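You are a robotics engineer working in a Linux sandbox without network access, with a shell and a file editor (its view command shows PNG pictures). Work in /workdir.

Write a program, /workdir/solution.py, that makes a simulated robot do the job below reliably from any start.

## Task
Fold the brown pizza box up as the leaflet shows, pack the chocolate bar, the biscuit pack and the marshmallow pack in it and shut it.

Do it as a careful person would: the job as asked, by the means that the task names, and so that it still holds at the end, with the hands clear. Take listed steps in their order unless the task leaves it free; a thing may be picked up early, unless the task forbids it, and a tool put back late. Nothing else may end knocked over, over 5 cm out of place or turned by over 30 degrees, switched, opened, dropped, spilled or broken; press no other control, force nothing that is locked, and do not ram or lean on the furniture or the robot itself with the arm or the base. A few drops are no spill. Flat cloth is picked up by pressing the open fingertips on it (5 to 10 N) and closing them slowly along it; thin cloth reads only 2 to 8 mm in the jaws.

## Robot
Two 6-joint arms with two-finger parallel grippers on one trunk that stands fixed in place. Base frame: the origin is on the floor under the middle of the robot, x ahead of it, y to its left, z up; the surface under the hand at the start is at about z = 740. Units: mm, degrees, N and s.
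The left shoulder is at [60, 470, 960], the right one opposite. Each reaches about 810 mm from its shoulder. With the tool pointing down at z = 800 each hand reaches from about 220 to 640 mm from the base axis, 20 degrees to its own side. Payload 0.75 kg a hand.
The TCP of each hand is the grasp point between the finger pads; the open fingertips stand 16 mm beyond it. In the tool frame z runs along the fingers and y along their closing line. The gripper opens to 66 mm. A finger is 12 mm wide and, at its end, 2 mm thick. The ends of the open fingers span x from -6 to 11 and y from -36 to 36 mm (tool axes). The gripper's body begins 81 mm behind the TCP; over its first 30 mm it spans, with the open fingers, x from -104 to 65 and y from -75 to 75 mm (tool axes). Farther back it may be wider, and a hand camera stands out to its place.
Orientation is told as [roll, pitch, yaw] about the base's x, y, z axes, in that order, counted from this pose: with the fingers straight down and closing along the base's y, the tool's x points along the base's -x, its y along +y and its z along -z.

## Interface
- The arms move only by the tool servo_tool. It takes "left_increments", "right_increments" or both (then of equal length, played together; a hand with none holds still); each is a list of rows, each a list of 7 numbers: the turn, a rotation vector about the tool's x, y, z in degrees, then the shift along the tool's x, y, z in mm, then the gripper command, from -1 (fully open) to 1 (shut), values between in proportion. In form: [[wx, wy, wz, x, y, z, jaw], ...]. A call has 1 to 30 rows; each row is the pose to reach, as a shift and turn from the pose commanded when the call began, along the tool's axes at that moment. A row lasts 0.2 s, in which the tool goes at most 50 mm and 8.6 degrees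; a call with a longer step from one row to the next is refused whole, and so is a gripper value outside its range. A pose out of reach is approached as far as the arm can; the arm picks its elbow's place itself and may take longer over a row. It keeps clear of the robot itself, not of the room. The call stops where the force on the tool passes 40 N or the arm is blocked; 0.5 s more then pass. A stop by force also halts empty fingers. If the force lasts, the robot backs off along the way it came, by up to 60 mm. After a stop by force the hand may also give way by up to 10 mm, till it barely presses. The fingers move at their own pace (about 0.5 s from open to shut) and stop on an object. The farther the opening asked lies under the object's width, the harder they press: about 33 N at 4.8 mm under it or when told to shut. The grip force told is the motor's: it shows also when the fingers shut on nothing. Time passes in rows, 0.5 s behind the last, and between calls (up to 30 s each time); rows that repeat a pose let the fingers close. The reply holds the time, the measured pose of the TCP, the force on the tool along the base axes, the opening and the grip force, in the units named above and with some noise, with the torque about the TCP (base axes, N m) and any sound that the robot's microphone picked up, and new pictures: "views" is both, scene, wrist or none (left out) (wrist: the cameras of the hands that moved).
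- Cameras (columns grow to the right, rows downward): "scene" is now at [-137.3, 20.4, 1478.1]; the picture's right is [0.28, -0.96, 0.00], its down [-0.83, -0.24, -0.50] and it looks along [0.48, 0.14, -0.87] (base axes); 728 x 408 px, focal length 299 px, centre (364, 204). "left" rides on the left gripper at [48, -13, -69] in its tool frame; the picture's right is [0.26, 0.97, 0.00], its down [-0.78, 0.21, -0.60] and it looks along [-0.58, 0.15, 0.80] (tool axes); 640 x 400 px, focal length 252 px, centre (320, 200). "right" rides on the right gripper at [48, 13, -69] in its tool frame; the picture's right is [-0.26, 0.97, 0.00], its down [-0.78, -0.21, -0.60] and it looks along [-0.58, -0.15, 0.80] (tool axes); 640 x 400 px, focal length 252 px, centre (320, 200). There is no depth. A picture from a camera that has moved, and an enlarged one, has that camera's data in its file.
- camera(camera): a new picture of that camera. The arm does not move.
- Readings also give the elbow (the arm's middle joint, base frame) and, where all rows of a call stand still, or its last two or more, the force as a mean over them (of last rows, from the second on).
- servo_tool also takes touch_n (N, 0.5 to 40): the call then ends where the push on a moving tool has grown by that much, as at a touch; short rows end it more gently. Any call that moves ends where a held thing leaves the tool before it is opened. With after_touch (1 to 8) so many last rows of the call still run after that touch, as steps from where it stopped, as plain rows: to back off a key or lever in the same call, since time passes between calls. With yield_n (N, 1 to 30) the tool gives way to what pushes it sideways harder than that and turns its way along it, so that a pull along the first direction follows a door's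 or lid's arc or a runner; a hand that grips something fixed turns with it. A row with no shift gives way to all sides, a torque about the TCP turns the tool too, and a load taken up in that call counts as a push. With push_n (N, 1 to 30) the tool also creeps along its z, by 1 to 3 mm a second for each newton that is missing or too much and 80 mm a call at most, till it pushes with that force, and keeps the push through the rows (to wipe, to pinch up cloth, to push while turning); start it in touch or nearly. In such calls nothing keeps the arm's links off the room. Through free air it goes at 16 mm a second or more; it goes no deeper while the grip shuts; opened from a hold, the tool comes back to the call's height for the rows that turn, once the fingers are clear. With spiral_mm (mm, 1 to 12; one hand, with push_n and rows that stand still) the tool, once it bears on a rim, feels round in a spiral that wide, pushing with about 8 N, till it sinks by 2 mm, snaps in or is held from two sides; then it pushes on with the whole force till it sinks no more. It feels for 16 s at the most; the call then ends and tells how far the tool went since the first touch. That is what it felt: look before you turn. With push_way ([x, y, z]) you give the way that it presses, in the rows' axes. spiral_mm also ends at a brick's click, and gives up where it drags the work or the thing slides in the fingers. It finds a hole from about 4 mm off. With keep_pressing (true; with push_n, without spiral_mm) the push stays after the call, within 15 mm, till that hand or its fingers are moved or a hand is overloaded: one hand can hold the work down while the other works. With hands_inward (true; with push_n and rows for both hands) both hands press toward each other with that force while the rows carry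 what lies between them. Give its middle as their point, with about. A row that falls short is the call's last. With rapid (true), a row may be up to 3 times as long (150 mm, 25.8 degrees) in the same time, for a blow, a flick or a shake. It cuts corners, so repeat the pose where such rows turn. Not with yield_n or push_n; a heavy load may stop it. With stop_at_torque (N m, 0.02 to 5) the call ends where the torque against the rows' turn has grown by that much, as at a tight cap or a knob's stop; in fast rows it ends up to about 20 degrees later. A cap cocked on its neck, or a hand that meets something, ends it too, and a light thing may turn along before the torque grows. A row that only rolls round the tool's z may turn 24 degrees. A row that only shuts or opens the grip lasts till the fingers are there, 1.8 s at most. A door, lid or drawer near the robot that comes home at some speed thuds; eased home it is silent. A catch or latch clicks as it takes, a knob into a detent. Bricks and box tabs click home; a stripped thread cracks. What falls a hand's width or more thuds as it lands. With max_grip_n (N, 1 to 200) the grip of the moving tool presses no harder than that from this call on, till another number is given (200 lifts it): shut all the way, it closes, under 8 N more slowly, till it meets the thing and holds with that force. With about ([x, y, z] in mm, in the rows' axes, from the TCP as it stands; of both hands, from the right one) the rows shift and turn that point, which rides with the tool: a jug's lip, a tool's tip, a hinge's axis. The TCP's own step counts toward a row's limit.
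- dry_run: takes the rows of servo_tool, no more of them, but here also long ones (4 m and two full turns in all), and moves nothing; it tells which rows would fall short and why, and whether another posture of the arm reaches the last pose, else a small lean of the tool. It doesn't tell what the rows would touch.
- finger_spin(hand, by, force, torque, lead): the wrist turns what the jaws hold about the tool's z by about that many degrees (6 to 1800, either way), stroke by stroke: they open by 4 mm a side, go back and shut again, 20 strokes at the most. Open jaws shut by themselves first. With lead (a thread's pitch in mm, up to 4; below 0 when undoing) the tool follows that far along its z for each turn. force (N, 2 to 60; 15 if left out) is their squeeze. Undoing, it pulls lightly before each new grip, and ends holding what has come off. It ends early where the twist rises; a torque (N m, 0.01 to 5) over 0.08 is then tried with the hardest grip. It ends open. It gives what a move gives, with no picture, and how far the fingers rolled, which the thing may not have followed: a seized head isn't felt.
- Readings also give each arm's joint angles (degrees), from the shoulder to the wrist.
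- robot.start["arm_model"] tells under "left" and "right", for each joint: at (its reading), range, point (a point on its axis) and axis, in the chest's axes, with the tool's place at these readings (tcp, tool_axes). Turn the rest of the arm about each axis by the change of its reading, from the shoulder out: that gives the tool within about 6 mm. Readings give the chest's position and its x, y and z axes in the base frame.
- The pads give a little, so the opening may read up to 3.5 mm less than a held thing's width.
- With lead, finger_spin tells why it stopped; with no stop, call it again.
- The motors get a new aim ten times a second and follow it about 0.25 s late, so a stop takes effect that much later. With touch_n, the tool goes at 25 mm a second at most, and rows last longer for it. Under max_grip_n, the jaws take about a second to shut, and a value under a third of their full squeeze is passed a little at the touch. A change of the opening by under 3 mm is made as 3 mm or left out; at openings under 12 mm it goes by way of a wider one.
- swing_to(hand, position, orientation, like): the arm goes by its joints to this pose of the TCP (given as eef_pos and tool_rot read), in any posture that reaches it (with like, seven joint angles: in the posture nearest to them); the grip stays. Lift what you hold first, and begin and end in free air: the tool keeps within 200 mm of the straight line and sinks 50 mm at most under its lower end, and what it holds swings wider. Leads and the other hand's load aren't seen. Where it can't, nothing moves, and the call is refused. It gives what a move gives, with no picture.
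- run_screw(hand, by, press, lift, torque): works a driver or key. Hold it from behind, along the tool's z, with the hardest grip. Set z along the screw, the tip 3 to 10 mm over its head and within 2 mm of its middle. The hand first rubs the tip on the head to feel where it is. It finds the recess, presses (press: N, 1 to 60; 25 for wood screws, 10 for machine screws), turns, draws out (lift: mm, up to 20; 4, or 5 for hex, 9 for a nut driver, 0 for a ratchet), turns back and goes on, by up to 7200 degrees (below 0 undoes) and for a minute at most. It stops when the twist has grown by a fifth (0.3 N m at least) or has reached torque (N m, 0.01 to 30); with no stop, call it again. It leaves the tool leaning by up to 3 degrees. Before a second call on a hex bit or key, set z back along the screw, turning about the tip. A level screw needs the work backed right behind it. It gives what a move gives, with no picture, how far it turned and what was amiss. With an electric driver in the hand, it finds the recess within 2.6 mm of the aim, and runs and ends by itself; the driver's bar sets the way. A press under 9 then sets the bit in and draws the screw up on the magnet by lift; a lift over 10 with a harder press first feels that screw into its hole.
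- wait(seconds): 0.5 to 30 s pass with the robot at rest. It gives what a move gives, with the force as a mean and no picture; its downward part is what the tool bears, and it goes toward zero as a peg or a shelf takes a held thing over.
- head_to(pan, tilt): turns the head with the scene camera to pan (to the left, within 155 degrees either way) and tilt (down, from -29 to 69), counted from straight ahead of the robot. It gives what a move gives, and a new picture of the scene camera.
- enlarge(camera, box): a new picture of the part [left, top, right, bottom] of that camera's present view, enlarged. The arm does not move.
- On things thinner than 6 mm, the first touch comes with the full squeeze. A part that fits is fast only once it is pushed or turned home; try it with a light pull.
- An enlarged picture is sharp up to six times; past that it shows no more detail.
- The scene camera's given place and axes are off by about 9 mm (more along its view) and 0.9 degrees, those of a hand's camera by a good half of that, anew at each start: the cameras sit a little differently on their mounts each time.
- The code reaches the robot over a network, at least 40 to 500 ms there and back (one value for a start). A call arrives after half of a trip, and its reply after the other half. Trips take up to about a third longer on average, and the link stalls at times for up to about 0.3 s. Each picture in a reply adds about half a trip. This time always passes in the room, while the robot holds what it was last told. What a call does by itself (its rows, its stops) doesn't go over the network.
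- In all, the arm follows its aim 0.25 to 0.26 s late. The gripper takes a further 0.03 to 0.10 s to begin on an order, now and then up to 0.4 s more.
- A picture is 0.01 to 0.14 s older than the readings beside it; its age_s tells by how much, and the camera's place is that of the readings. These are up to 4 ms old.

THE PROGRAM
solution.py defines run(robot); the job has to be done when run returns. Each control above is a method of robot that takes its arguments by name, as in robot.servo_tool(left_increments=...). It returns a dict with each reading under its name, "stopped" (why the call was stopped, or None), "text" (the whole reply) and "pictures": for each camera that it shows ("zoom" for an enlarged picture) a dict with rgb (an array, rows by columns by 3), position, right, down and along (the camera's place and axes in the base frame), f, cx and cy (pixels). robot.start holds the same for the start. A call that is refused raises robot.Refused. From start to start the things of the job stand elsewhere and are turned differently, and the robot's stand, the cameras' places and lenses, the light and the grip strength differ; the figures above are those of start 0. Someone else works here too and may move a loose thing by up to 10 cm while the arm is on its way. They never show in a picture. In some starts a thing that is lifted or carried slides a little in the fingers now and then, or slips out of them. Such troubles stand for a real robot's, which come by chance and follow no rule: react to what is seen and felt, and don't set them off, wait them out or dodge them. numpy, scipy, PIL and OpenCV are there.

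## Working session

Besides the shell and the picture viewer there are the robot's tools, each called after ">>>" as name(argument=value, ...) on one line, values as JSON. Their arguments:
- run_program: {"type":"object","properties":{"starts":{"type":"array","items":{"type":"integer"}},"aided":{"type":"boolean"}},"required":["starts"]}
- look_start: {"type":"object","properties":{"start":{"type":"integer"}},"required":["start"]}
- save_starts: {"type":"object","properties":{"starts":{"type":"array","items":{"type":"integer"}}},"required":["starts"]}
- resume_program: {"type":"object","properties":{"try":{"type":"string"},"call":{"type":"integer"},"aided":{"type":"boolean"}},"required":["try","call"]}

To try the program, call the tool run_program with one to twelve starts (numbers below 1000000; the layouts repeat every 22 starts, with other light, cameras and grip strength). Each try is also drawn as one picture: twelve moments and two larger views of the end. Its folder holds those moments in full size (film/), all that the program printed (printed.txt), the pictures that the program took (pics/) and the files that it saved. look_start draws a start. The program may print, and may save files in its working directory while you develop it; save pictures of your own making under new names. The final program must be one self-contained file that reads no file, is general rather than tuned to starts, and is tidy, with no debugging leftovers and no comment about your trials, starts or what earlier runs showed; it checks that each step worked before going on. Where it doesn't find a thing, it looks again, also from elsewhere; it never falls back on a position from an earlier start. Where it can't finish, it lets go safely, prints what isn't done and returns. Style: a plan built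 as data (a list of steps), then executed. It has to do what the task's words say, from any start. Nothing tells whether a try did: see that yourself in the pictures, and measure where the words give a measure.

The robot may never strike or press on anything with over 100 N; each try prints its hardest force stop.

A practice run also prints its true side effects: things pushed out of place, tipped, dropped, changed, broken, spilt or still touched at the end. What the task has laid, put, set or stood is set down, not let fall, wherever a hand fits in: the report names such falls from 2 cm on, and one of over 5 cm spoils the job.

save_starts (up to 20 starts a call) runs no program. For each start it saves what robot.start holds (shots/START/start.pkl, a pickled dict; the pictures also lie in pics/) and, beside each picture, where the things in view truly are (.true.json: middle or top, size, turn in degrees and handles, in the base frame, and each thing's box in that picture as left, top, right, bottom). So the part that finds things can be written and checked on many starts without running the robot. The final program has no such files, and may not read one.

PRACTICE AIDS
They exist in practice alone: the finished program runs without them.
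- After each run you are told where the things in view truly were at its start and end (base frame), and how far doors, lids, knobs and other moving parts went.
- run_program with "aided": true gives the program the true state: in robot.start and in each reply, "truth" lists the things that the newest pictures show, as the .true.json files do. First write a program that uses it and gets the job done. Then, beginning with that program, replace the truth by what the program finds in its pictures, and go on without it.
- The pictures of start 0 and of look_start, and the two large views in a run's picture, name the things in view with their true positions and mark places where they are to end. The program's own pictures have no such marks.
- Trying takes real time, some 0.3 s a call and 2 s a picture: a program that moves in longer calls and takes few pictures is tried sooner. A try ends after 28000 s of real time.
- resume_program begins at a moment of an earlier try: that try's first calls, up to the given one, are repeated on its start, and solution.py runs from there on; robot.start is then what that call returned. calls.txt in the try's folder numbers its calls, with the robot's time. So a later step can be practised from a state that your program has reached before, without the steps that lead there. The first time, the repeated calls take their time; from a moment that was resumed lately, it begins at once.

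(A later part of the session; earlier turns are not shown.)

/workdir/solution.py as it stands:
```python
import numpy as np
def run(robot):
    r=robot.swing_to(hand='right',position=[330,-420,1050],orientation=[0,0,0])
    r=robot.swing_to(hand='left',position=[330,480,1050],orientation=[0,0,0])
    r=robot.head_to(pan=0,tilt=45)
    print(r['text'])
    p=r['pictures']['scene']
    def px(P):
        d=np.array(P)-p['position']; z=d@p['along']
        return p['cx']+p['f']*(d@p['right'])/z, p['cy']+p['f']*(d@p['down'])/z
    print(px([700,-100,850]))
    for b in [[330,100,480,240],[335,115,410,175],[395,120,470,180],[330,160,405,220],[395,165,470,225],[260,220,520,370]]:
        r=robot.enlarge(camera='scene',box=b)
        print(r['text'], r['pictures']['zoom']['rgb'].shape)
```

View /workdir/tmp/a.png

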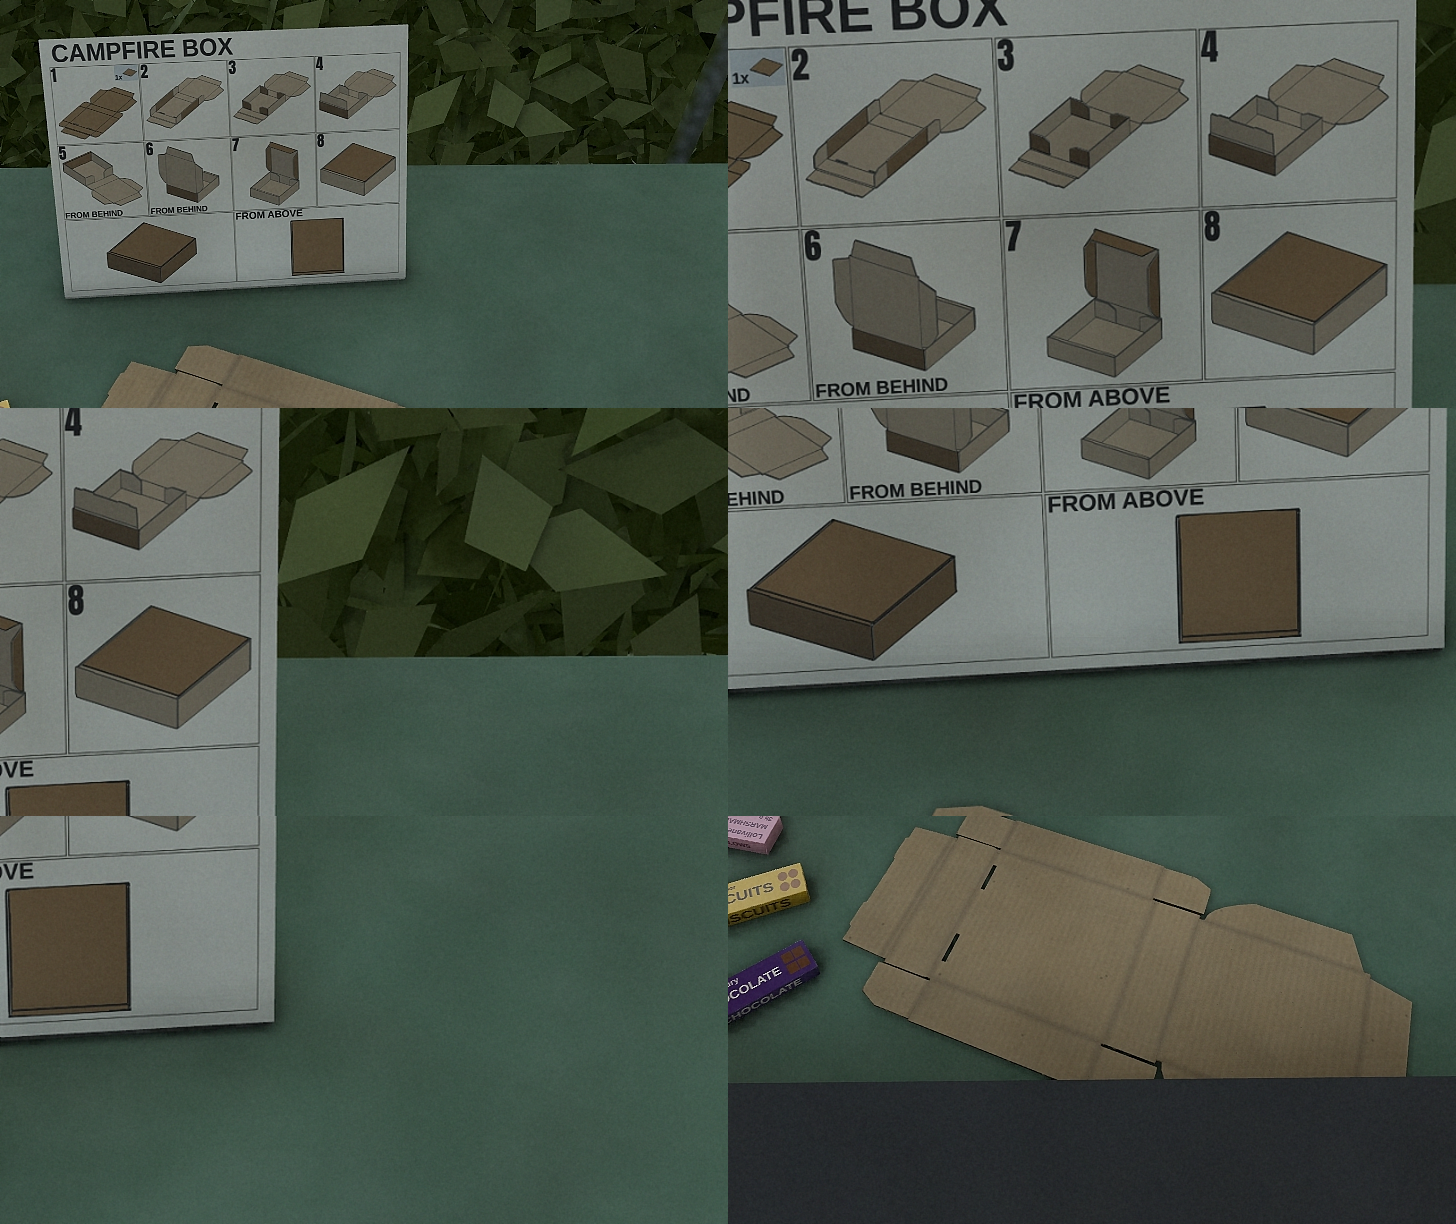

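View /workdir/runs/003_start0/film.png

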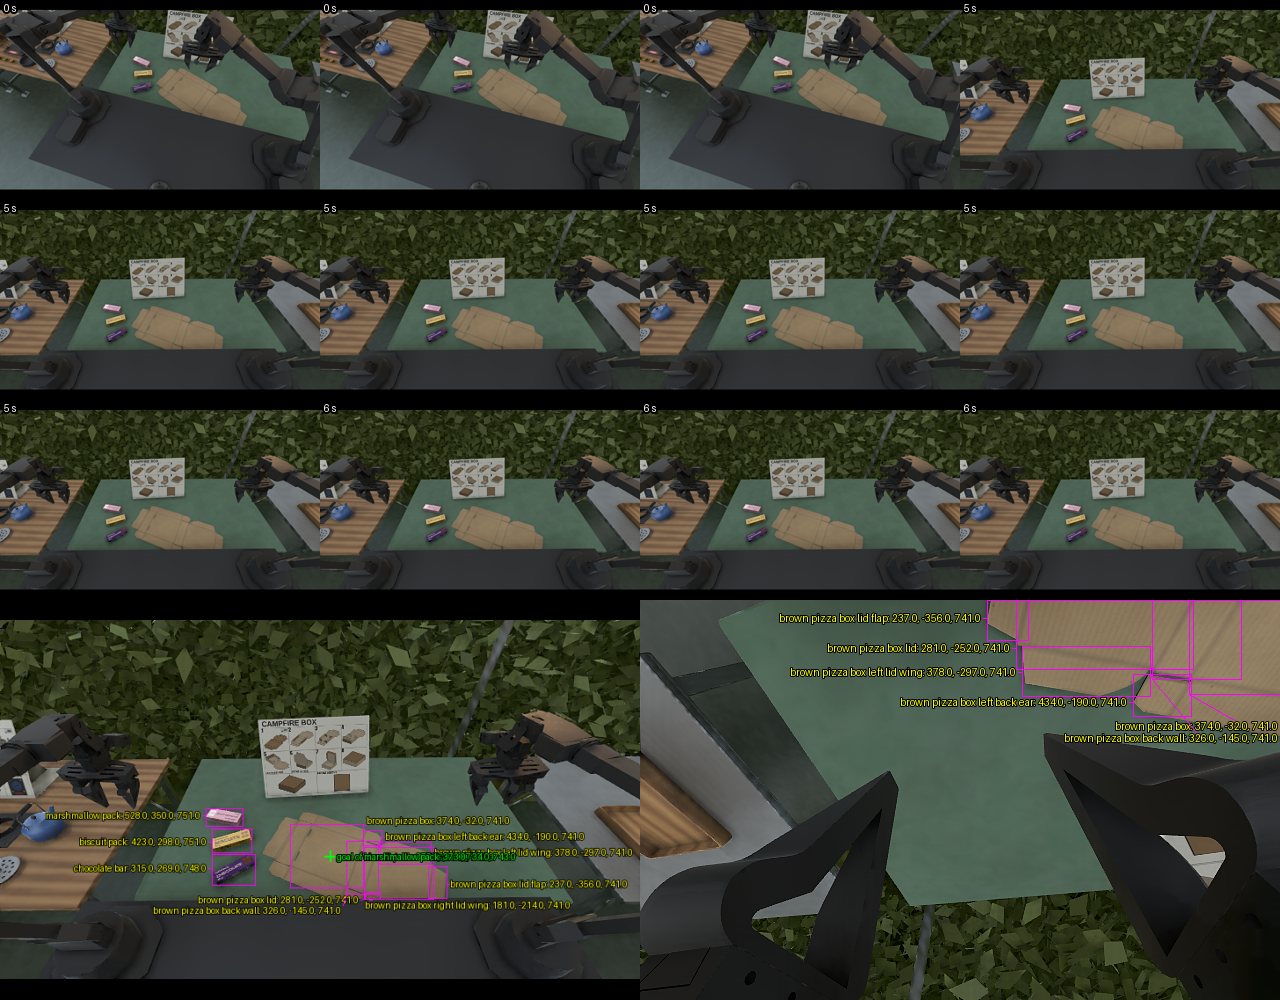

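```bash
cd /workdir; python3 -c "
import json,pickle,numpy as np
from collections import defaultdict
acc=defaultdict(list)
for n in range(22):
    d={}
    for c in ['scene','left','right']:
        for x in json.load(open(f'shots/{n}/pics/000_{c}.true.json'))['things']: d[x['name']]=x
    b=d['brown pizza box']; a=np.radians(b['yaw']); c=np.array(b['centre'][:2])
    R=np.array([[np.cos(a),np.sin(a)],[-np.sin(a),np.cos(a)]])
    for k,x in d.items():
        if 'pivot' in x:
            acc[k].append(np.r_[R@(np.array(x['centre'][:2])-c),R@(np.array(x['pivot'][:2])-c),R@np.array(x['axis'][:2]), R@(np.array(x.get('handles',[x['centre']])[0][:2])-c),x['shut_open']])
        if 'inside' in k: acc[k].append(R@(np.array(x['top'][:2])-c))
np.set_printoptions(precision=1,suppress=True,linewidth=200)
for k,v in acc.items(): print(k[15:],len(v),np.mean(v,0),np.std(v,0).max().round(1))
"
```

```text
 inside 22 [0.  1.8] 0.5
 right side 22 [117.1  -0.   91.4  -0.    0.   -1.  117.1  -0.   90.    0. ] 0.6
 right back ear 21 [117.  121.8 117.7  93.2   1.    0.  112.7 143.8  90.    0. ] 0.7
 back wall 22 [ -0.1 122.2  -0.   96.7   1.    0.   -0.1 122.2  90.    0. ] 0.6
 right front ear 22 [ 117.1 -122.5  117.7  -93.2   -1.    -0.   113.  -145.2   90.     0. ] 0.8
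 front wall 22 [   0.1 -122.2   -0.1  -96.6   -1.    -0.     0.1 -122.2   90.     0. ] 0.9
 inner wall 21 [   0.  -179.7    0.1 -154.2   -1.    -0.     0.  -196.7   90.     0. ] 1.1
 wall top 22 [   0.1 -151.1    0.1 -147.7   -1.    -0.     0.1 -151.1   90.     0. ] 0.9
 left side 22 [-117.3   -0.   -91.6    0.    -0.     1.  -117.3   -0.    90.     0. ] 0.7
 right lid wing 15 [107.1 242.8  86.9 239.3   0.   -1.  121.9 254.4  90.    0. ] 1.3
 left back ear 21 [-117.   121.8 -117.8   93.2    1.     0.  -106.8  143.7   90.     0. ] 0.8
 lid 12 [ -0.5 239.3  -0.2 147.5   1.    0.   -0.5 239.3  90.    0. ] 1.0
 left front ear 15 [-116.9 -122.6 -117.8  -93.2   -1.    -0.  -106.7 -145.2   90.     0. ] 0.9
 left lid wing 2 [-108.2  242.8  -87.8  239.3   -0.     1.  -123.1  254.    90.     0. ] 0.6
```

```bash
cd /workdir; mkdir -p dev; cat > dev/lib0.py <<'E'
import numpy as np, pickle, json
from scipy.spatial.transform import Rotation as Rot, Slerp
np.set_printoptions(precision=1, suppress=True, linewidth=200)
R0 = np.diag([-1., 1., -1.])
LOG = open('log.txt', 'w')
def log(*a):
    print(*a, file=LOG); LOG.flush()
def rpy2R(rpy): return Rot.from_euler('xyz', rpy, degrees=True).as_matrix() @ R0
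def R2rpy(R): return Rot.from_matrix(R @ R0).as_euler('xyz', degrees=True)
def unit(v):
    v = np.asarray(v, float); return v / np.linalg.norm(v)
def frame(z, y):
    z = unit(z); y = np.asarray(y, float); y = unit(y - z * (y @ z))
    return np.c_[np.cross(y, z), y, z]
def rot(axis, deg): return Rot.from_rotvec(unit(axis) * np.radians(deg)).as_matrix()

class Bot:
    def __init__(s, robot):
        s.r = robot; s.last = robot.start; s.n = 0; s.things = {}
        s.cmd = {h: s.meas(h) for h in ('left', 'right')}
        s.jaw = {h: 1 - 2 * s.last[h + '_grip_width'] / 66 for h in ('left', 'right')}
        s.take(robot.start)
    def meas(s, h): return np.array(s.last[h + '_eef_pos'], float), rpy2R(s.last[h + '_tool_rot'])
    def force(s, h): return np.array(s.last[h + '_contact_force'], float)
    def take(s, r):
        if 'left_eef_pos' in r: s.last = r
        t = r.get('truth')
        if t:
            for x in (t['things'] if isinstance(t, dict) else t): s.things[x['name'].replace('brown pizza box ', '')] = x
        return r
    def call(s, name, **k):
        r = getattr(s.r, name)(**k); s.n += 1
        return s.take(r)
    def swing(s, h, p, R, **k):
        r = s.call('swing_to', hand=h, position=[float(v) for v in p], orientation=[float(v) for v in R2rpy(R)], **k)
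        s.cmd[h] = (np.array(p, float), R); return r
    def path(s, h, pts, v=30., w=7.):
        """pts: list of (p, R, jaw) -> dense list"""
        out = []; p0, Ra = s.cmd[h]; j0 = s.jaw[h]
        for q in pts:
            p, R, j = (tuple(q) + (None, None))[:3]
            p = p0 if p is None else np.array(p, float); R = Ra if R is None else R; j = j0 if j is None else j
            rv = Rot.from_matrix(R @ Ra.T).as_rotvec()
            n = max(1, int(np.ceil(max(np.linalg.norm(p - p0) / v, np.degrees(np.linalg.norm(rv)) / w) - 1e-6)))
            for i in range(1, n + 1):
                out.append((p0 + (p - p0) * i / n, Rot.from_rotvec(rv * i / n).as_matrix() @ Ra, j))
            p0, Ra, j0 = p, R, j
        return out
    def play(s, paths, views=None, **k):
        n = max(len(p) for p in paths.values())
        paths = {h: p + [p[-1]] * (n - len(p)) for h, p in paths.items()}
        for a in range(0, n, 30):
            kw = dict(k)
            if views and a + 30 >= n: kw['views'] = views
            for h, P in paths.items():
                p0, Ra = s.cmd[h]
                kw[h + '_increments'] = [[float(x) for x in np.r_[np.degrees(Rot.from_matrix(Ra.T @ R).as_rotvec()), Ra.T @ (p - p0), j]] for p, R, j in P[a:a + 30]]
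            r = s.call('servo_tool', **kw)
            for h, P in paths.items():
                p, R, j = P[a:a + 30][-1]; s.jaw[h] = j
                s.cmd[h] = s.meas(h) if r['stopped'] else (p, R)
            if r['stopped']:
                log('   STOP', s.n, r['stopped']); break
        return r
    def move(s, h, *pts, v=30., w=7., **k): return s.play({h: s.path(h, pts, v, w)}, **k)
    def move2(s, L, R, v=30., w=7., **k): return s.play({'left': s.path('left', L, v, w), 'right': s.path('right', R, v, w)}, **k)
    def show(s, tag, *hs):
        for h in hs:
            p, R = s.meas(h); pc, Rc = s.cmd[h]
            log(s.n, tag, h[0], 'p', p, 'dp', p - pc, 'dR', np.degrees(Rot.from_matrix(R @ Rc.T).as_rotvec()), 'F', s.force(h), 'w', s.last[h + '_grip_width'])
    def boxframe(s):
        b = s.things['brown pizza box']
        return np.array([b['centre'][0], b['centre'][1], 740.]), rot([0, 0, 1], b['yaw'])
    def angles(s, tag=''):
        b = s.things['brown pizza box']
        log(s.n, tag, b['centre'], b['yaw'], b['tilt'], {''.join(w[0] for w in k.split()) if k != 'lid' else k: int(x['now']) for k, x in s.things.items() if 'now' in x and abs(x['now']) > 0.5})
def project(p, P):
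    d = np.asarray(P, float) - p['position']; z = d @ np.array(p['along'])
    return np.stack([p['cx'] + p['f'] * (d @ np.array(p['right'])) / z, p['cy'] + p['f'] * (d @ np.array(p['down'])) / z], -1)
def zoom_at(b, cam, pic, P, half):
    u, v = project(pic, P); H, W = pic['rgb'].shape[:2]; hv = half * H / W
    u = np.clip(u, half, W - half); v = np.clip(v, hv, H - hv)
    return b.call('enlarge', camera=cam, box=[int(u - half), int(v - hv), int(u + half), int(v + hv)])
E
cat > dev/e1.py <<'E'
def run(robot):
    b=Bot(robot)
    log(type(robot.start['truth']))
    c,B=b.boxframe()
    b.swing('left',[330,450,1000],rpy2R([0,0,0]))
    # top views of the blank, camera looking straight down
    for Y in (-130,60,260):
        R=rpy2R([0,36,0])
        cam=c+B@[0,Y,230]
        b.swing('right',cam-R@[48,13,-69]+[60,0,0],R)
        r=b.call('camera',camera='right'); b.show('top','right')
    b.swing('right',[330,-50,1000],rpy2R([0,0,0]))
    pic=b.call('head_to',pan=0,tilt=50)['pictures']['scene']
    b.move('right',([400,-50,1150],rpy2R([0,0,0]))); b.show('m','right')
    for rp,j in (([0,0,0],-1),([0,0,0],1),([0,0,90],1),([0,0,180],-1)):
        b.swing('right',[330,-50,1200],rpy2R(rp)@np.eye(3)) if 0 else None
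        R=rot([0,1,0],-35)@rpy2R(rp)
        b.move('right',([360,-50,1150],R,j)); b.show('m','right')
        zoom_at(b,'scene',pic,np.array([360,-50,1150])-R[:,2]*70,110)
        log(b.last['text'][:0])
    b.move('right',([360,-50,1000],rpy2R([0,0,0]),1),views='wrist'); b.show('m','right')
    b.move('right',([560,-200,800],)); b.show('m','right')
    r=b.move('right',([560,-200,730],),v=5,touch_n=4,views='wrist'); b.show('touch','right'); log(r['text'])
    for i in range(4):
        b.move('right',(b.cmd['right'][0]-[0,0,3],)); b.show('press','right')
    b.move('right',([560,-200,800],)); b.show('m','right')
    for d in ([2,0,0],[2,0,0],[2,0,0],[2,0,0],[-2,0,0],[-2,0,0],[-2,0,0],[-2,0,0],[0,2,0],[0,2,0],[0,2,0],[0,-2,0],[0,-2,0],[0,-2,0],[0,0,-2],[0,0,-2],[0,0,-2],[0,0,-2],[0,0,-2],[0,0,2],[0,0,2],[0,0,2]):
        b.move('right',(b.cmd['right'][0]+d,)); b.show(str(d),'right')
E
cat > mk.sh <<'E'
#!/bin/bash
cd /workdir; cat "$@" > solution.py; python3 -m py_compile solution.py
E
cat > dev/mont.py <<'E'
import sys,glob
from PIL import Image, ImageDraw
def mont(files,cols=2,scale=1.0,out='/workdir/tmp/a.png'):
    ims=[Image.open(f).convert('RGB') for f in files]
    W=int(max(i.width for i in ims)*scale);H=int(max(i.height for i in ims)*scale)
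    im=Image.new('RGB',(W*cols,H*((len(ims)+cols-1)//cols)))
    for k,(i,f) in enumerate(zip(ims,files)):
        i=i.point(lambda v:min(255,int(255*(v/255)**0.7)))
        i=i.resize((int(i.width*scale),int(i.height*scale)),Image.LANCZOS)
        ImageDraw.Draw(i).text((3,3),f.split('/')[-1][:-4],fill=(255,255,0))
        im.paste(i,((k%cols)*W,(k//cols)*H))
    im.save(out)
if __name__=='__main__':
    run=sys.argv[1]
    d=sorted(glob.glob('/workdir/runs/*'))[int(run)] if run[0]=='-' else glob.glob(f'/workdir/runs/{int(run):03d}*')[0]
    fs=[]
    for p in sys.argv[4:]: fs+=sorted(glob.glob(f'{d}/pics/{p}.png'))
    fs=[f for f in fs if '/000_' not in f]
    mont(fs,int(sys.argv[2]),float(sys.argv[3]))
E
chmod +x mk.sh; ./mk.sh dev/lib0.py dev/e1.py
```

```text
(no output)
```

>>> run_program(starts=[3], aided=true)

```text
start 3: the program crashed; ended at 2 s after 2 calls; force stops 0; side effects: none; picture: runs/004_start3/film.png
truly, at the start (base frame, mm): brown pizza box middle [472.0, -42.0, 741.0], turned -180.0 degrees; chocolate bar middle [362.0, 315.0, 748.0], turned -61.0 degrees; brown pizza box inside top [472.0, -44.0, 743.0], turned -180.0 degrees; biscuit pack middle [511.0, 312.0, 751.0], turned -92.0 degrees; marshmallow pack middle [621.0, 256.0, 751.0], turned 51.0 degrees; brown pizza box right side middle [355.0, -43.0, 741.0], turned to 0.0 degrees (shut 90.0, open 0.0); brown pizza box right back ear middle [356.0, -165.0, 741.0], turned to 0.0 degrees (shut 90.0, open 0.0); brown pizza box back wall middle [473.0, -165.0, 741.0], turned to -0.0 degrees (shut 90.0, open 0.0); brown pizza box right front ear middle [354.0, 79.0, 741.0], turned to -0.0 degrees (shut 90.0, open 0.0); brown pizza box right lid wing middle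 [367.0, -286.0, 741.0], turned to 0.0 degrees (shut 90.0, open 0.0); brown pizza box front wall middle [471.0, 80.0, 741.0], turned to -0.0 degrees (shut 90.0, open 0.0); brown pizza box inner wall middle [471.0, 137.0, 741.0], turned to 0.0 degrees (shut 90.0, open 0.0); brown pizza box wall top middle [471.0, 109.0, 741.0], turned to -0.0 degrees (shut 90.0, open 0.0); brown pizza box lid middle [474.0, -282.0, 741.0], turned to -0.0 degrees (shut 90.0, open 0.0); brown pizza box left side middle [589.0, -41.0, 741.0], turned to 0.0 degrees (shut 90.0, open 0.0); brown pizza box left back ear middle [590.0, -163.0, 741.0], turned to 0.0 degrees (shut 90.0, open 0.0)
truly, at the end (base frame, mm): brown pizza box middle [472.0, -42.0, 741.0], turned -180.0 degrees; chocolate bar middle [362.0, 315.0, 748.0], turned -61.0 degrees; brown pizza box inside top [472.0, -44.0, 743.0], turned -180.0 degrees; biscuit pack middle [511.0, 312.0, 751.0], turned -92.0 degrees; marshmallow pack middle [621.0, 256.0, 751.0], turned 51.0 degrees; brown pizza box right side middle [355.0, -43.0, 741.0], turned to 0.0 degrees (shut 90.0, open 0.0); brown pizza box right back ear middle [356.0, -165.0, 741.0], turned to 0.0 degrees (shut 90.0, open 0.0); brown pizza box back wall middle [473.0, -165.0, 741.0], turned to -0.0 degrees (shut 90.0, open 0.0); brown pizza box right front ear middle [354.0, 79.0, 741.0], turned to -0.0 degrees (shut 90.0, open 0.0); brown pizza box right lid wing middle [367.0, -286.0, 741.0], turned to 0.0 degrees (shut 90.0, open 0.0); brown pizza box front wall middle [471.0, 80.0, 741.0], turned to -0.0 degrees (shut 90.0, open 0.0); brown pizza box wall top middle [471.0, 109.0, 741.0], turned to -0.0 degrees (shut 90.0, open 0.0); brown pizza box lid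 middle [474.0, -282.0, 741.0], turned to -0.0 degrees (shut 90.0, open 0.0); brown pizza box left side middle [589.0, -41.0, 741.0], turned to 0.0 degrees (shut 90.0, open 0.0); brown pizza box inner wall middle [471.0, 137.0, 741.0], turned to 0.0 degrees (shut 90.0, open 0.0); brown pizza box left back ear middle [590.0, -163.0, 741.0], turned to 0.0 degrees (shut 90.0, open 0.0)
truly, parts that move: brown pizza box right side turns from 90 (shut) to 0 (open) degrees: 0 at the start, 0 to 0 on the way, 0 at the end; brown pizza box right back ear turns from 90 (shut) to 0 (open) degrees: 0 at the start, 0 to 0 on the way, 0 at the end; brown pizza box back wall turns from 90 (shut) to 0 (open) degrees: -0 at the start, -0 to -0 on the way, -0 at the end; brown pizza box right front ear turns from 90 (shut) to 0 (open) degrees: -0 at the start, -0 to -0 on the way, -0 at the end; brown pizza box right lid wing turns from 90 (shut) to 0 (open) degrees: 0 at the start, 0 to 0 on the way, 0 at the end; brown pizza box front wall turns from 90 (shut) to 0 (open) degrees: -0 at the start, -0 to -0 on the way, -0 at the end; brown pizza box inner wall turns from 90 (shut) to 0 (open) degrees: 0 at the start, 0 to 0 on the way, 0 at the end; brown pizza box wall top turns from 90 (shut) to 0 (open) degrees: -0 at the start, -0 to -0 on the way, -0 at the end
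Traceback (most recent call last):
  File "solution.py", line 93, in run
    b.swing('right',cam-R@[48,13,-69]+[60,0,0],R)
    ~~~~~~~^^^^^^^^^^^^^^^^^^^^^^^^^^^^^^^^^^^^^^
  File "solution.py", line 35, in swing
    r = s.call('swing_to', hand=h, position=[float(v) for v in p], orientation=[float(v) for v in R2rpy(R)], **k)
  File "solution.py", line 32, in call
    r = getattr(s.r, name)(**k); s.n += 1
Refused: it found no way there; nothing moved
```

```bash
cd /workdir
cat > dev/kin.py <<'E'
import numpy as np, pickle
from scipy.spatial.transform import Rotation as Rot
np.set_printoptions(precision=1, suppress=True, linewidth=200)
s=pickle.load(open('/workdir/shots/0/start.pkl','rb'))
M=s['arm_model']
def fk(h,q,pts=False):
    m=M[h]; R=np.eye(3); t=np.zeros(3); P=[]
    for i in range(7):
        a=np.array(m['axis'][i]); p=np.array(m['point'][i]); P.append(R@p+t+[0,0,960])
        if not a.any(): continue
        Ri=Rot.from_rotvec(a/np.linalg.norm(a)*np.radians(q[i]-m['at'][i])).as_matrix()
        t=t+R@(p-Ri@p); R=R@Ri
    out=R@np.array(m['tcp'])+t+[0,0,960], R@np.array(m['tool_axes']).T
    return out+(np.array(P),) if pts else out
if __name__=='__main__':
    for h in M:
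        for q in ([0,0,0,90,0,0,0],[0,0,0,90,0,90,0],[10,0,0,90,0,90,0],[0,10,0,90,0,90,0],[0,0,0,100,0,90,0],[0,0,0,90,10,90,0],[0,0,0,90,0,90,10]):
            p,R,P=fk(h,q,True); print(h,q,p,(R.T*100).ravel().round())
        print(fk(h,[0,0,0,90,0,0,0],True)[2])
E
python3 dev/kin.py; sed -n 1,80p runs/004_start3/log.txt
```

```text
left [0, 0, 0, 90, 0, 0, 0] [ 619.2  470.1 1260.1] [   0.   -0. -100.   -0.  100.   -0.  100.    0.    0.]
left [0, 0, 0, 90, 0, 90, 0] [ 419.6  470.  1060.3] [-100.   -0.   -0.   -0.  100.   -0.    0.   -0. -100.]
left [10, 0, 0, 90, 0, 90, 0] [ 414.1  407.6 1060.3] [ -98.   17.   -0.   17.   98.   -0.    0.   -0. -100.]
left [0, 10, 0, 90, 0, 90, 0] [431.5 470.  996.3] [-98.  -0.  17.  -0. 100.   0. -17.  -0. -98.]
left [0, 0, 0, 100, 0, 90, 0] [ 380.4  470.  1011.2] [-98.  -0.  17.  -0. 100.   0. -17.  -0. -98.]
left [0, 0, 0, 90, 10, 90, 0] [ 419.6  435.4 1063.3] [-100.   -0.   -0.   -0.   98.  -17.    0.  -17.  -98.]
left [0, 0, 0, 90, 0, 90, 10] [ 419.6  470.1 1060.3] [ -98.  -17.   -0.  -17.   98.   -0.    0.    0. -100.]
[[  60.   470.   912. ]
 [  60.   470.   960. ]
 [  60.   470.   960. ]
 [ 119.5  470.  1260. ]
 [ 319.6  470.  1260. ]
 [ 419.5  470.1 1260. ]
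 [ 524.2  470.  1260. ]]
right [0, 0, 0, 90, 0, 0, 0] [ 619.4 -469.9 1260.1] [   0.    0. -100.   -0.  100.    0.  100.    0.    0.]
right [0, 0, 0, 90, 0, 90, 0] [ 419.6 -469.9 1060.2] [-100.    0.   -0.    0.  100.    0.    0.    0. -100.]
right [10, 0, 0, 90, 0, 90, 0] [ 414.2 -407.5 1060.2] [ -98.  -17.   -0.  -17.   98.    0.    0.    0. -100.]
right [0, 10, 0, 90, 0, 90, 0] [ 431.6 -469.9  996.3] [-98.   0.  17.   0. 100.  -0. -17.   0. -98.]
right [0, 0, 0, 100, 0, 90, 0] [ 380.4 -469.9 1011.2] [-98.   0.  17.   0. 100.  -0. -17.   0. -98.]
right [0, 0, 0, 90, 10, 90, 0] [ 419.6 -435.2 1063.3] [-100.    0.   -0.    0.   98.   17.    0.   17.  -98.]
right [0, 0, 0, 90, 0, 90, 10] [ 419.6 -469.9 1060.2] [ -98.   17.   -0.   17.   98.    0.    0.   -0. -100.]
[[  60.  -470.   911.9]
 [  60.  -470.   960. ]
 [  60.  -470.   960. ]
 [ 119.6 -470.  1260. ]
 [ 319.5 -470.  1260.1]
 [ 419.6 -470.  1260.1]
 [ 524.4 -470.  1260.1]]
<class 'list'>
```

```bash
cd /workdir; cat >> dev/lib0.py <<'E'
def ik(h, p, R):
    """wrist distance from shoulder and joint angles (elbow up, q6>0)"""
    sg = 1 if h == 'left' else -1
    W = np.array(p, float) - 199.8 * R[:, 2] - [60, sg * 470, 960]
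    D = np.linalg.norm(W); az = np.arctan2(W[1], W[0]); el = np.arctan2(W[2], np.hypot(W[0], W[1]))
    a, b_ = 305.9, 300.
    A = np.arccos(np.clip((a * a + D * D - b_ * b_) / (2 * a * D), -1, 1)); C = np.arccos(np.clip((a * a + b_ * b_ - D * D) / (2 * a * b_), -1, 1))
    up = el + A; fore = up - (np.pi - C)
    q2 = np.arctan2(300, 59.5) - up; q4 = -fore - q2 + np.pi / 2
    F = rot([0, 0, 1], np.degrees(az)) @ rot([0, 1, 0], -np.degrees(fore))
    Q = F.T @ R @ np.array([[0, 0, -1], [0, 1, 0], [1, 0, 0.]])
    e = Rot.from_matrix(Q).as_euler('XYX', degrees=True)
    return D, np.array([-sg * np.degrees(az), np.degrees(q2), 0, np.degrees(q4), sg * -e[0], e[1], sg * -e[2]])
def aim(h, p, tilt, roll=0., az=None):
    """tool leaning `tilt` from straight down, pointing away from its shoulder (or toward azimuth az)"""
    if az is None: az = np.degrees(np.arctan2(p[1] - (470 if h == 'left' else -470), p[0] - 60))
    return rot([0, 0, 1], az) @ rot([0, 1, 0], -tilt) @ R0 @ rot([0, 0, 1], roll)
E
cat > dev/t.py <<'E'
import os; os.chdir('/workdir/tmp')
exec(open('/workdir/dev/lib0.py').read())
for n in (0,1):
  s=pickle.load(open(f'/workdir/shots/{n}/start.pkl','rb'))
  for h in ('left','right'):
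    print(ik(h,s[h+'_eef_pos'],rpy2R(s[h+'_tool_rot'])),s[h+'_joint angles'])
import sys; sys.path.insert(0,'/workdir/dev'); import kin
for h in ('left','right'):
    print(ik(h,*kin.fk(h,[20,10,0,70,30,50,40])))
E
python3 dev/t.py
cat > dev/e1.py <<'E'
def run(robot):
    b=Bot(robot)
    c,B=b.boxframe()
    b.swing('left',[330,450,1000],rpy2R([0,0,0]))
    # top views of the blank
    for Y in (-100,80,260):
        R=rpy2R([0,15,0])
        cam=c+B@[110,Y,240]
        b.swing('right',cam-R@[48,13,-69],R)
        r=b.call('camera',camera='right'); b.show('top','right')
    b.swing('right',[330,-50,1000],rpy2R([0,0,0]))
    pic=b.call('head_to',pan=0,tilt=40)['pictures']['scene']
    P=np.array([380,-80,1050])
    for rp,j in (([0,0,0],-1),([0,0,0],1),([0,0,90],1),([0,0,90],-1)):
        R=rot([0,1,0],35)@rpy2R(rp)
        b.move('right',(P,R,j)); b.show('m','right')
        zoom_at(b,'scene',pic,P-R[:,2]*90,100)
    b.move('right',([360,-50,1000],rpy2R([0,0,0]),1),views='wrist'); b.show('m','right')
    b.move('right',([520,-250,800],)); b.show('m','right')
    r=b.move('right',([520,-250,730],),v=5,touch_n=4,views='wrist'); b.show('touch','right'); log(r['text'][:300], [k for k in r])
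    for i in range(4):
        b.move('right',(b.cmd['right'][0]-[0,0,3],)); b.show('press','right')
    b.move('right',([520,-250,800],)); b.show('m','right')
    for d in ([2,0,0],[2,0,0],[2,0,0],[2,0,0],[-2,0,0],[-2,0,0],[-2,0,0],[-2,0,0],[0,2,0],[0,2,0],[0,2,0],[0,-2,0],[0,-2,0],[0,-2,0],[0,0,-2],[0,0,-2],[0,0,-2],[0,0,-2],[0,0,-2],[0,0,2],[0,0,2],[0,0,2]):
        b.move('right',(b.cmd['right'][0]+d,)); b.show(str(d),'right')
E
./mk.sh dev/lib0.py dev/e1.py
```

```text
(np.float64(433.24051076782695), array([17.9, -0.6,  0. , 99.9, -0.1, 81.5, 17.9])) [17.9, -0.6, 0.0, 99.9, -0.1, 81.5, 17.8]
(np.float64(580.9537676184134), array([ 62.7,  31.7,   0. ,  44.2,   0. , 105.1,  62.3])) [62.7, 31.7, 0.0, 44.2, 0.1, 105.1, 62.3]
(np.float64(474.88004704161733), array([14.9,  9.8,  0. , 88. , -0.1, 83.1, 14.8])) [14.9, 9.8, 0.0, 88.0, -0.1, 83.2, 14.8]
(np.float64(596.2238600453974), array([ 63.8,  39.6,   0. ,  31.7,  -0. , 109.6,  63.6])) [63.8, 39.8, 0.0, 31.5, 0.0, 109.8, 63.6]
(np.float64(527.7530498227162), array([20. , 10. ,  0. , 70.1, 30. , 49.9, 40.1]))
(np.float64(527.9171984656801), array([20. , 10. ,  0. , 70. , 30. , 50. , 40.1]))
```

>>> run_program(starts=[1], aided=true)

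```text
start 1: the program crashed; ended at 2 s after 2 calls; force stops 0; side effects: none; picture: runs/005_start1/film.png
truly, at the start (base frame, mm): brown pizza box middle [362.0, -20.0, 741.0], turned -177.0 degrees; chocolate bar middle [323.0, 336.0, 748.0], turned 59.0 degrees; brown pizza box inside top [362.0, -21.0, 743.0], turned -177.0 degrees; biscuit pack middle [520.0, 216.0, 751.0], turned 3.0 degrees; marshmallow pack middle [592.0, 326.0, 751.0], turned 46.0 degrees; brown pizza box right side middle [245.0, -25.0, 741.0], turned to 0.0 degrees (shut 90.0, open 0.0); brown pizza box right front ear middle [240.0, 97.0, 741.0], turned to -0.0 degrees (shut 90.0, open 0.0); brown pizza box front wall middle [357.0, 102.0, 741.0], turned to -0.0 degrees (shut 90.0, open 0.0); brown pizza box right back ear middle [251.0, -147.0, 741.0], turned to 0.0 degrees (shut 90.0, open 0.0); brown pizza box wall top middle [355.0, 131.0, 741.0], turned to 0.0 degrees (shut 90.0, open 0.0); brown pizza box back wall middle [368.0, -142.0, 741.0], turned to -0.0 degrees (shut 90.0, open 0.0); brown pizza box inner wall middle [354.0, 160.0, 741.0], turned to 0.0 degrees (shut 90.0, open 0.0); brown pizza box left side middle [479.0, -15.0, 741.0], turned to 0.0 degrees (shut 90.0, open 0.0); brown pizza box left front ear middle [473.0, 108.0, 741.0], turned to -0.0 degrees (shut 90.0, open 0.0); brown pizza box left back ear middle [484.0, -136.0, 741.0], turned to 0.0 degrees (shut 90.0, open 0.0); brown pizza box right lid wing middle [266.0, -267.0, 741.0], turned to 0.0 degrees (shut 90.0, open 0.0)
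truly, at the end (base frame, mm): brown pizza box middle [362.0, -20.0, 741.0], turned -177.0 degrees; chocolate bar middle [323.0, 336.0, 748.0], turned 59.0 degrees; brown pizza box inside top [362.0, -21.0, 743.0], turned -177.0 degrees; biscuit pack middle [520.0, 216.0, 751.0], turned 3.0 degrees; marshmallow pack middle [592.0, 326.0, 751.0], turned 46.0 degrees; brown pizza box right side middle [245.0, -25.0, 741.0], turned to 0.0 degrees (shut 90.0, open 0.0); brown pizza box right front ear middle [240.0, 97.0, 741.0], turned to -0.0 degrees (shut 90.0, open 0.0); brown pizza box front wall middle [357.0, 102.0, 741.0], turned to -0.0 degrees (shut 90.0, open 0.0); brown pizza box right back ear middle [251.0, -147.0, 741.0], turned to 0.0 degrees (shut 90.0, open 0.0); brown pizza box wall top middle [355.0, 131.0, 741.0], turned to 0.0 degrees (shut 90.0, open 0.0); brown pizza box back wall middle [368.0, -142.0, 741.0], turned to -0.0 degrees (shut 90.0, open 0.0); brown pizza box inner wall middle [354.0, 160.0, 741.0], turned to 0.0 degrees (shut 90.0, open 0.0); brown pizza box left side middle [479.0, -15.0, 741.0], turned to 0.0 degrees (shut 90.0, open 0.0); brown pizza box left front ear middle [473.0, 108.0, 741.0], turned to -0.0 degrees (shut 90.0, open 0.0); brown pizza box left back ear middle [484.0, -136.0, 741.0], turned to 0.0 degrees (shut 90.0, open 0.0); brown pizza box right lid wing middle [266.0, -267.0, 741.0], turned to 0.0 degrees (shut 90.0, open 0.0)
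truly, parts that move: brown pizza box right side turns from 90 (shut) to 0 (open) degrees: 0 at the start, 0 to 0 on the way, 0 at the end; brown pizza box right front ear turns from 90 (shut) to 0 (open) degrees: -0 at the start, -0 to -0 on the way, -0 at the end; brown pizza box front wall turns from 90 (shut) to 0 (open) degrees: -0 at the start, -0 to -0 on the way, -0 at the end; brown pizza box right back ear turns from 90 (shut) to 0 (open) degrees: 0 at the start, 0 to 0 on the way, 0 at the end; brown pizza box wall top turns from 90 (shut) to 0 (open) degrees: 0 at the start, 0 to 0 on the way, 0 at the end; brown pizza box back wall turns from 90 (shut) to 0 (open) degrees: -0 at the start, -0 to -0 on the way, -0 at the end; brown pizza box inner wall turns from 90 (shut) to 0 (open) degrees: 0 at the start, 0 to 0 on the way, 0 at the end; brown pizza box left side turns from 90 (shut) to 0 (open) degrees: 0 at the start, 0 to 0 on the way, 0 at the end
Traceback (most recent call last):
  File "solution.py", line 109, in run
    b.swing('right',cam-R@[48,13,-69],R)
    ~~~~~~~^^^^^^^^^^^^^^^^^^^^^^^^^^^^^
  File "solution.py", line 35, in swing
    r = s.call('swing_to', hand=h, position=[float(v) for v in p], orientation=[float(v) for v in R2rpy(R)], **k)
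  File "solution.py", line 32, in call
    r = getattr(s.r, name)(**k); s.n += 1
Refused: it found no way there; nothing moved
```

```bash
cd /workdir; cat > dev/fake.py <<'E'
"""kinematics-only stand-in: python3 dev/fake.py START  (checks reach and python errors of solution.py)"""
import sys,os,pickle,json,copy,numpy as np
os.chdir('/workdir/tmp')
L={}; exec(open('/workdir/dev/lib0.py').read(),L)
from scipy.spatial.transform import Rotation as Rot
class Fake:
    class Refused(Exception): pass
    def __init__(s,n):
        s.start=pickle.load(open(f'/workdir/shots/{n}/start.pkl','rb')); d={}
        for k in (0,3,7,13): pass
        for c in ['scene','left','right']:
            for x in json.load(open(f'/workdir/shots/{n}/pics/000_{c}.true.json'))['things']: d[x['name']]=x
        s.start['truth']=list(d.values()); s.st=dict(s.start); s.n=0; s.t=0
        s.P={h:(np.array(s.st[h+'_eef_pos']),L['rpy2R'](s.st[h+'_tool_rot'])) for h in ('left','right')}
    def chk(s,h,p,R):
        D,q=L['ik'](h,p,R); bad=[]
        if D>598: bad.append('far')
        if q[5]<8 or q[5]>124: bad.append('q6')
        if q[1]>69: bad.append('q2')
        if abs(q[4])>170 or abs(q[6])>172: bad.append('roll')
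        s.P[h]=(p,R); s.st[h+'_eef_pos']=list(p); s.st[h+'_tool_rot']=list(L['R2rpy'](R))
        return f'call {s.n} {h} {bad} p{p} D{D:.0f} q{q.round()}' if bad else None
    def out(s):
        r=dict(s.st); r['pictures']=dict(s.start['pictures']); r['pictures']['zoom']=r['pictures']['scene']; return r
    def swing_to(s,hand,position,orientation,like=None):
        s.n+=1; m=s.chk(hand,np.array(position),L['rpy2R'](orientation))
        if m: print(m)
        return s.out()
    def servo_tool(s,**k):
        s.n+=1
        for h in ('left','right'):
            rows=k.get(h+'_increments'); p,R=s.P[h]; ms=[]
            for r in rows or []:
                ms.append(s.chk(h,p+R@r[3:6],R@Rot.from_rotvec(np.radians(r[:3])).as_matrix()))
            ms=[m for m in ms if m]
            if ms: print(len(ms),'rows:',ms[-1])
        return s.out()
    def __getattr__(s,name):
        def f(**k): s.n+=1; return s.out()
        return f
G={'__name__':'x'}; exec(compile(open('/workdir/solution.py').read(),'solution.py','exec'),G)
for n in sys.argv[1:]:
    f=Fake(int(n)); G['run'](f); print('start',n,'calls',f.n)
E
cat >> dev/lib0.py <<'E'
def run(robot):
    import traceback
    try: main(Bot(robot))
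    except Exception:
        log(traceback.format_exc()); print('EXC', traceback.format_exc()[-300:])
E
sed -i 's/^def run(robot):/def main(b):/; /b=Bot(robot)/d' dev/e1.py
python3 - <<'E'
s=open('/workdir/dev/e1.py').read()
s=s.replace("""        R=rpy2R([0,15,0])
        cam=c+B@[110,Y,240]
""","""        R=rpy2R([0,0,0]) if Y>0 else rpy2R([15,0,0])
        cam=c+B@[110,Y,240]
""").replace("P=np.array([380,-80,1050])","P=np.array([300,-200,1000])").replace("rot([0,1,0],35)","rot([0,1,0],25)").replace("[360,-50,1000]","[360,-200,1000]")
open('/workdir/dev/e1.py','w').write(s)
E
./mk.sh dev/lib0.py dev/e1.py; python3 dev/fake.py 1
```

```text
start 1 calls 47
```

>>> run_program(starts=[1], aided=true)

```text
start 1: the program ran to its end; ended at 53 s after 47 calls; force stops 0; side effects: none; picture: runs/006_start1/film.png
truly, at the start (base frame, mm): brown pizza box middle [362.0, -20.0, 741.0], turned -177.0 degrees; chocolate bar middle [323.0, 336.0, 748.0], turned 59.0 degrees; brown pizza box inside top [362.0, -21.0, 743.0], turned -177.0 degrees; biscuit pack middle [520.0, 216.0, 751.0], turned 3.0 degrees; marshmallow pack middle [592.0, 326.0, 751.0], turned 46.0 degrees; brown pizza box right side middle [245.0, -25.0, 741.0], turned to 0.0 degrees (shut 90.0, open 0.0); brown pizza box right front ear middle [240.0, 97.0, 741.0], turned to -0.0 degrees (shut 90.0, open 0.0); brown pizza box front wall middle [357.0, 102.0, 741.0], turned to -0.0 degrees (shut 90.0, open 0.0); brown pizza box right back ear middle [251.0, -147.0, 741.0], turned to 0.0 degrees (shut 90.0, open 0.0); brown pizza box wall top middle [355.0, 131.0, 741.0], turned to 0.0 degrees (shut 90.0, open 0.0); brown pizza box back wall middle [368.0, -142.0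, 741.0], turned to -0.0 degrees (shut 90.0, open 0.0); brown pizza box inner wall middle [354.0, 160.0, 741.0], turned to 0.0 degrees (shut 90.0, open 0.0); brown pizza box left side middle [479.0, -15.0, 741.0], turned to 0.0 degrees (shut 90.0, open 0.0); brown pizza box left front ear middle [473.0, 108.0, 741.0], turned to -0.0 degrees (shut 90.0, open 0.0); brown pizza box left back ear middle [484.0, -136.0, 741.0], turned to 0.0 degrees (shut 90.0, open 0.0); brown pizza box right lid wing middle [266.0, -267.0, 741.0], turned to 0.0 degrees (shut 90.0, open 0.0)
truly, at the end (base frame, mm): brown pizza box middle [362.0, -20.0, 742.0], turned -178.0 degrees; chocolate bar middle [323.0, 336.0, 748.0], turned 59.0 degrees; brown pizza box inside top [362.0, -21.0, 743.0], turned -178.0 degrees; biscuit pack middle [520.0, 216.0, 751.0], turned 3.0 degrees; marshmallow pack middle [592.0, 326.0, 751.0], turned 46.0 degrees; brown pizza box left lid wing middle [479.0, -258.0, 742.0], turned to 0.0 degrees (shut 90.0, open 0.0); brown pizza box left back ear middle [484.0, -136.0, 741.0], turned to 0.0 degrees (shut 90.0, open 0.0); brown pizza box lid middle [372.0, -259.0, 741.0], turned to 0.0 degrees (shut 90.0, open 0.0); brown pizza box back wall middle [367.0, -142.0, 741.0], turned to -0.0 degrees (shut 90.0, open 0.0); brown pizza box lid flap middle [377.0, -371.0, 741.0], turned to 0.0 degrees (shut 90.0, open 0.0); brown pizza box left side middle [479.0, -15.0, 742.0], turned to -0.0 degrees (shut 90.0, open 0.0); brown pizza box right lid wing middle [265.0, -267.0, 741.0], turned to 0.0 degrees (shut 90.0, open 0.0); brown pizza box right back ear middle [250.0, -146.0, 742.0], turned to 0.0 degrees (shut 90.0, open 0.0); box leaflet middle [740.0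, 16.0, 873.0], turned -80.0 degrees; brown pizza box right side middle [245.0, -25.0, 742.0], turned to 0.0 degrees (shut 90.0, open 0.0); brown pizza box left front ear middle [473.0, 108.0, 742.0], turned to -0.0 degrees (shut 90.0, open 0.0)
truly, parts that move: brown pizza box right side turns from 90 (shut) to 0 (open) degrees: 0 at the start, 0 to 0 on the way, 0 at the end; brown pizza box right front ear turns from 90 (shut) to 0 (open) degrees: -0 at the start, -0 to -0 on the way, -0 at the end; brown pizza box front wall turns from 90 (shut) to 0 (open) degrees: -0 at the start, -0 to -0 on the way, -0 at the end; brown pizza box right back ear turns from 90 (shut) to 0 (open) degrees: 0 at the start, 0 to 0 on the way, 0 at the end; brown pizza box wall top turns from 90 (shut) to 0 (open) degrees: 0 at the start, 0 to 0 on the way, 0 at the end; brown pizza box back wall turns from 90 (shut) to 0 (open) degrees: -0 at the start, -0 to -0 on the way, -0 at the end; brown pizza box inner wall turns from 90 (shut) to 0 (open) degrees: 0 at the start, 0 to 0 on the way, 0 at the end; brown pizza box left side turns from 90 (shut) to 0 (open) degrees: 0 at the start, 0 to 0 on the way, -0 at the end
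```

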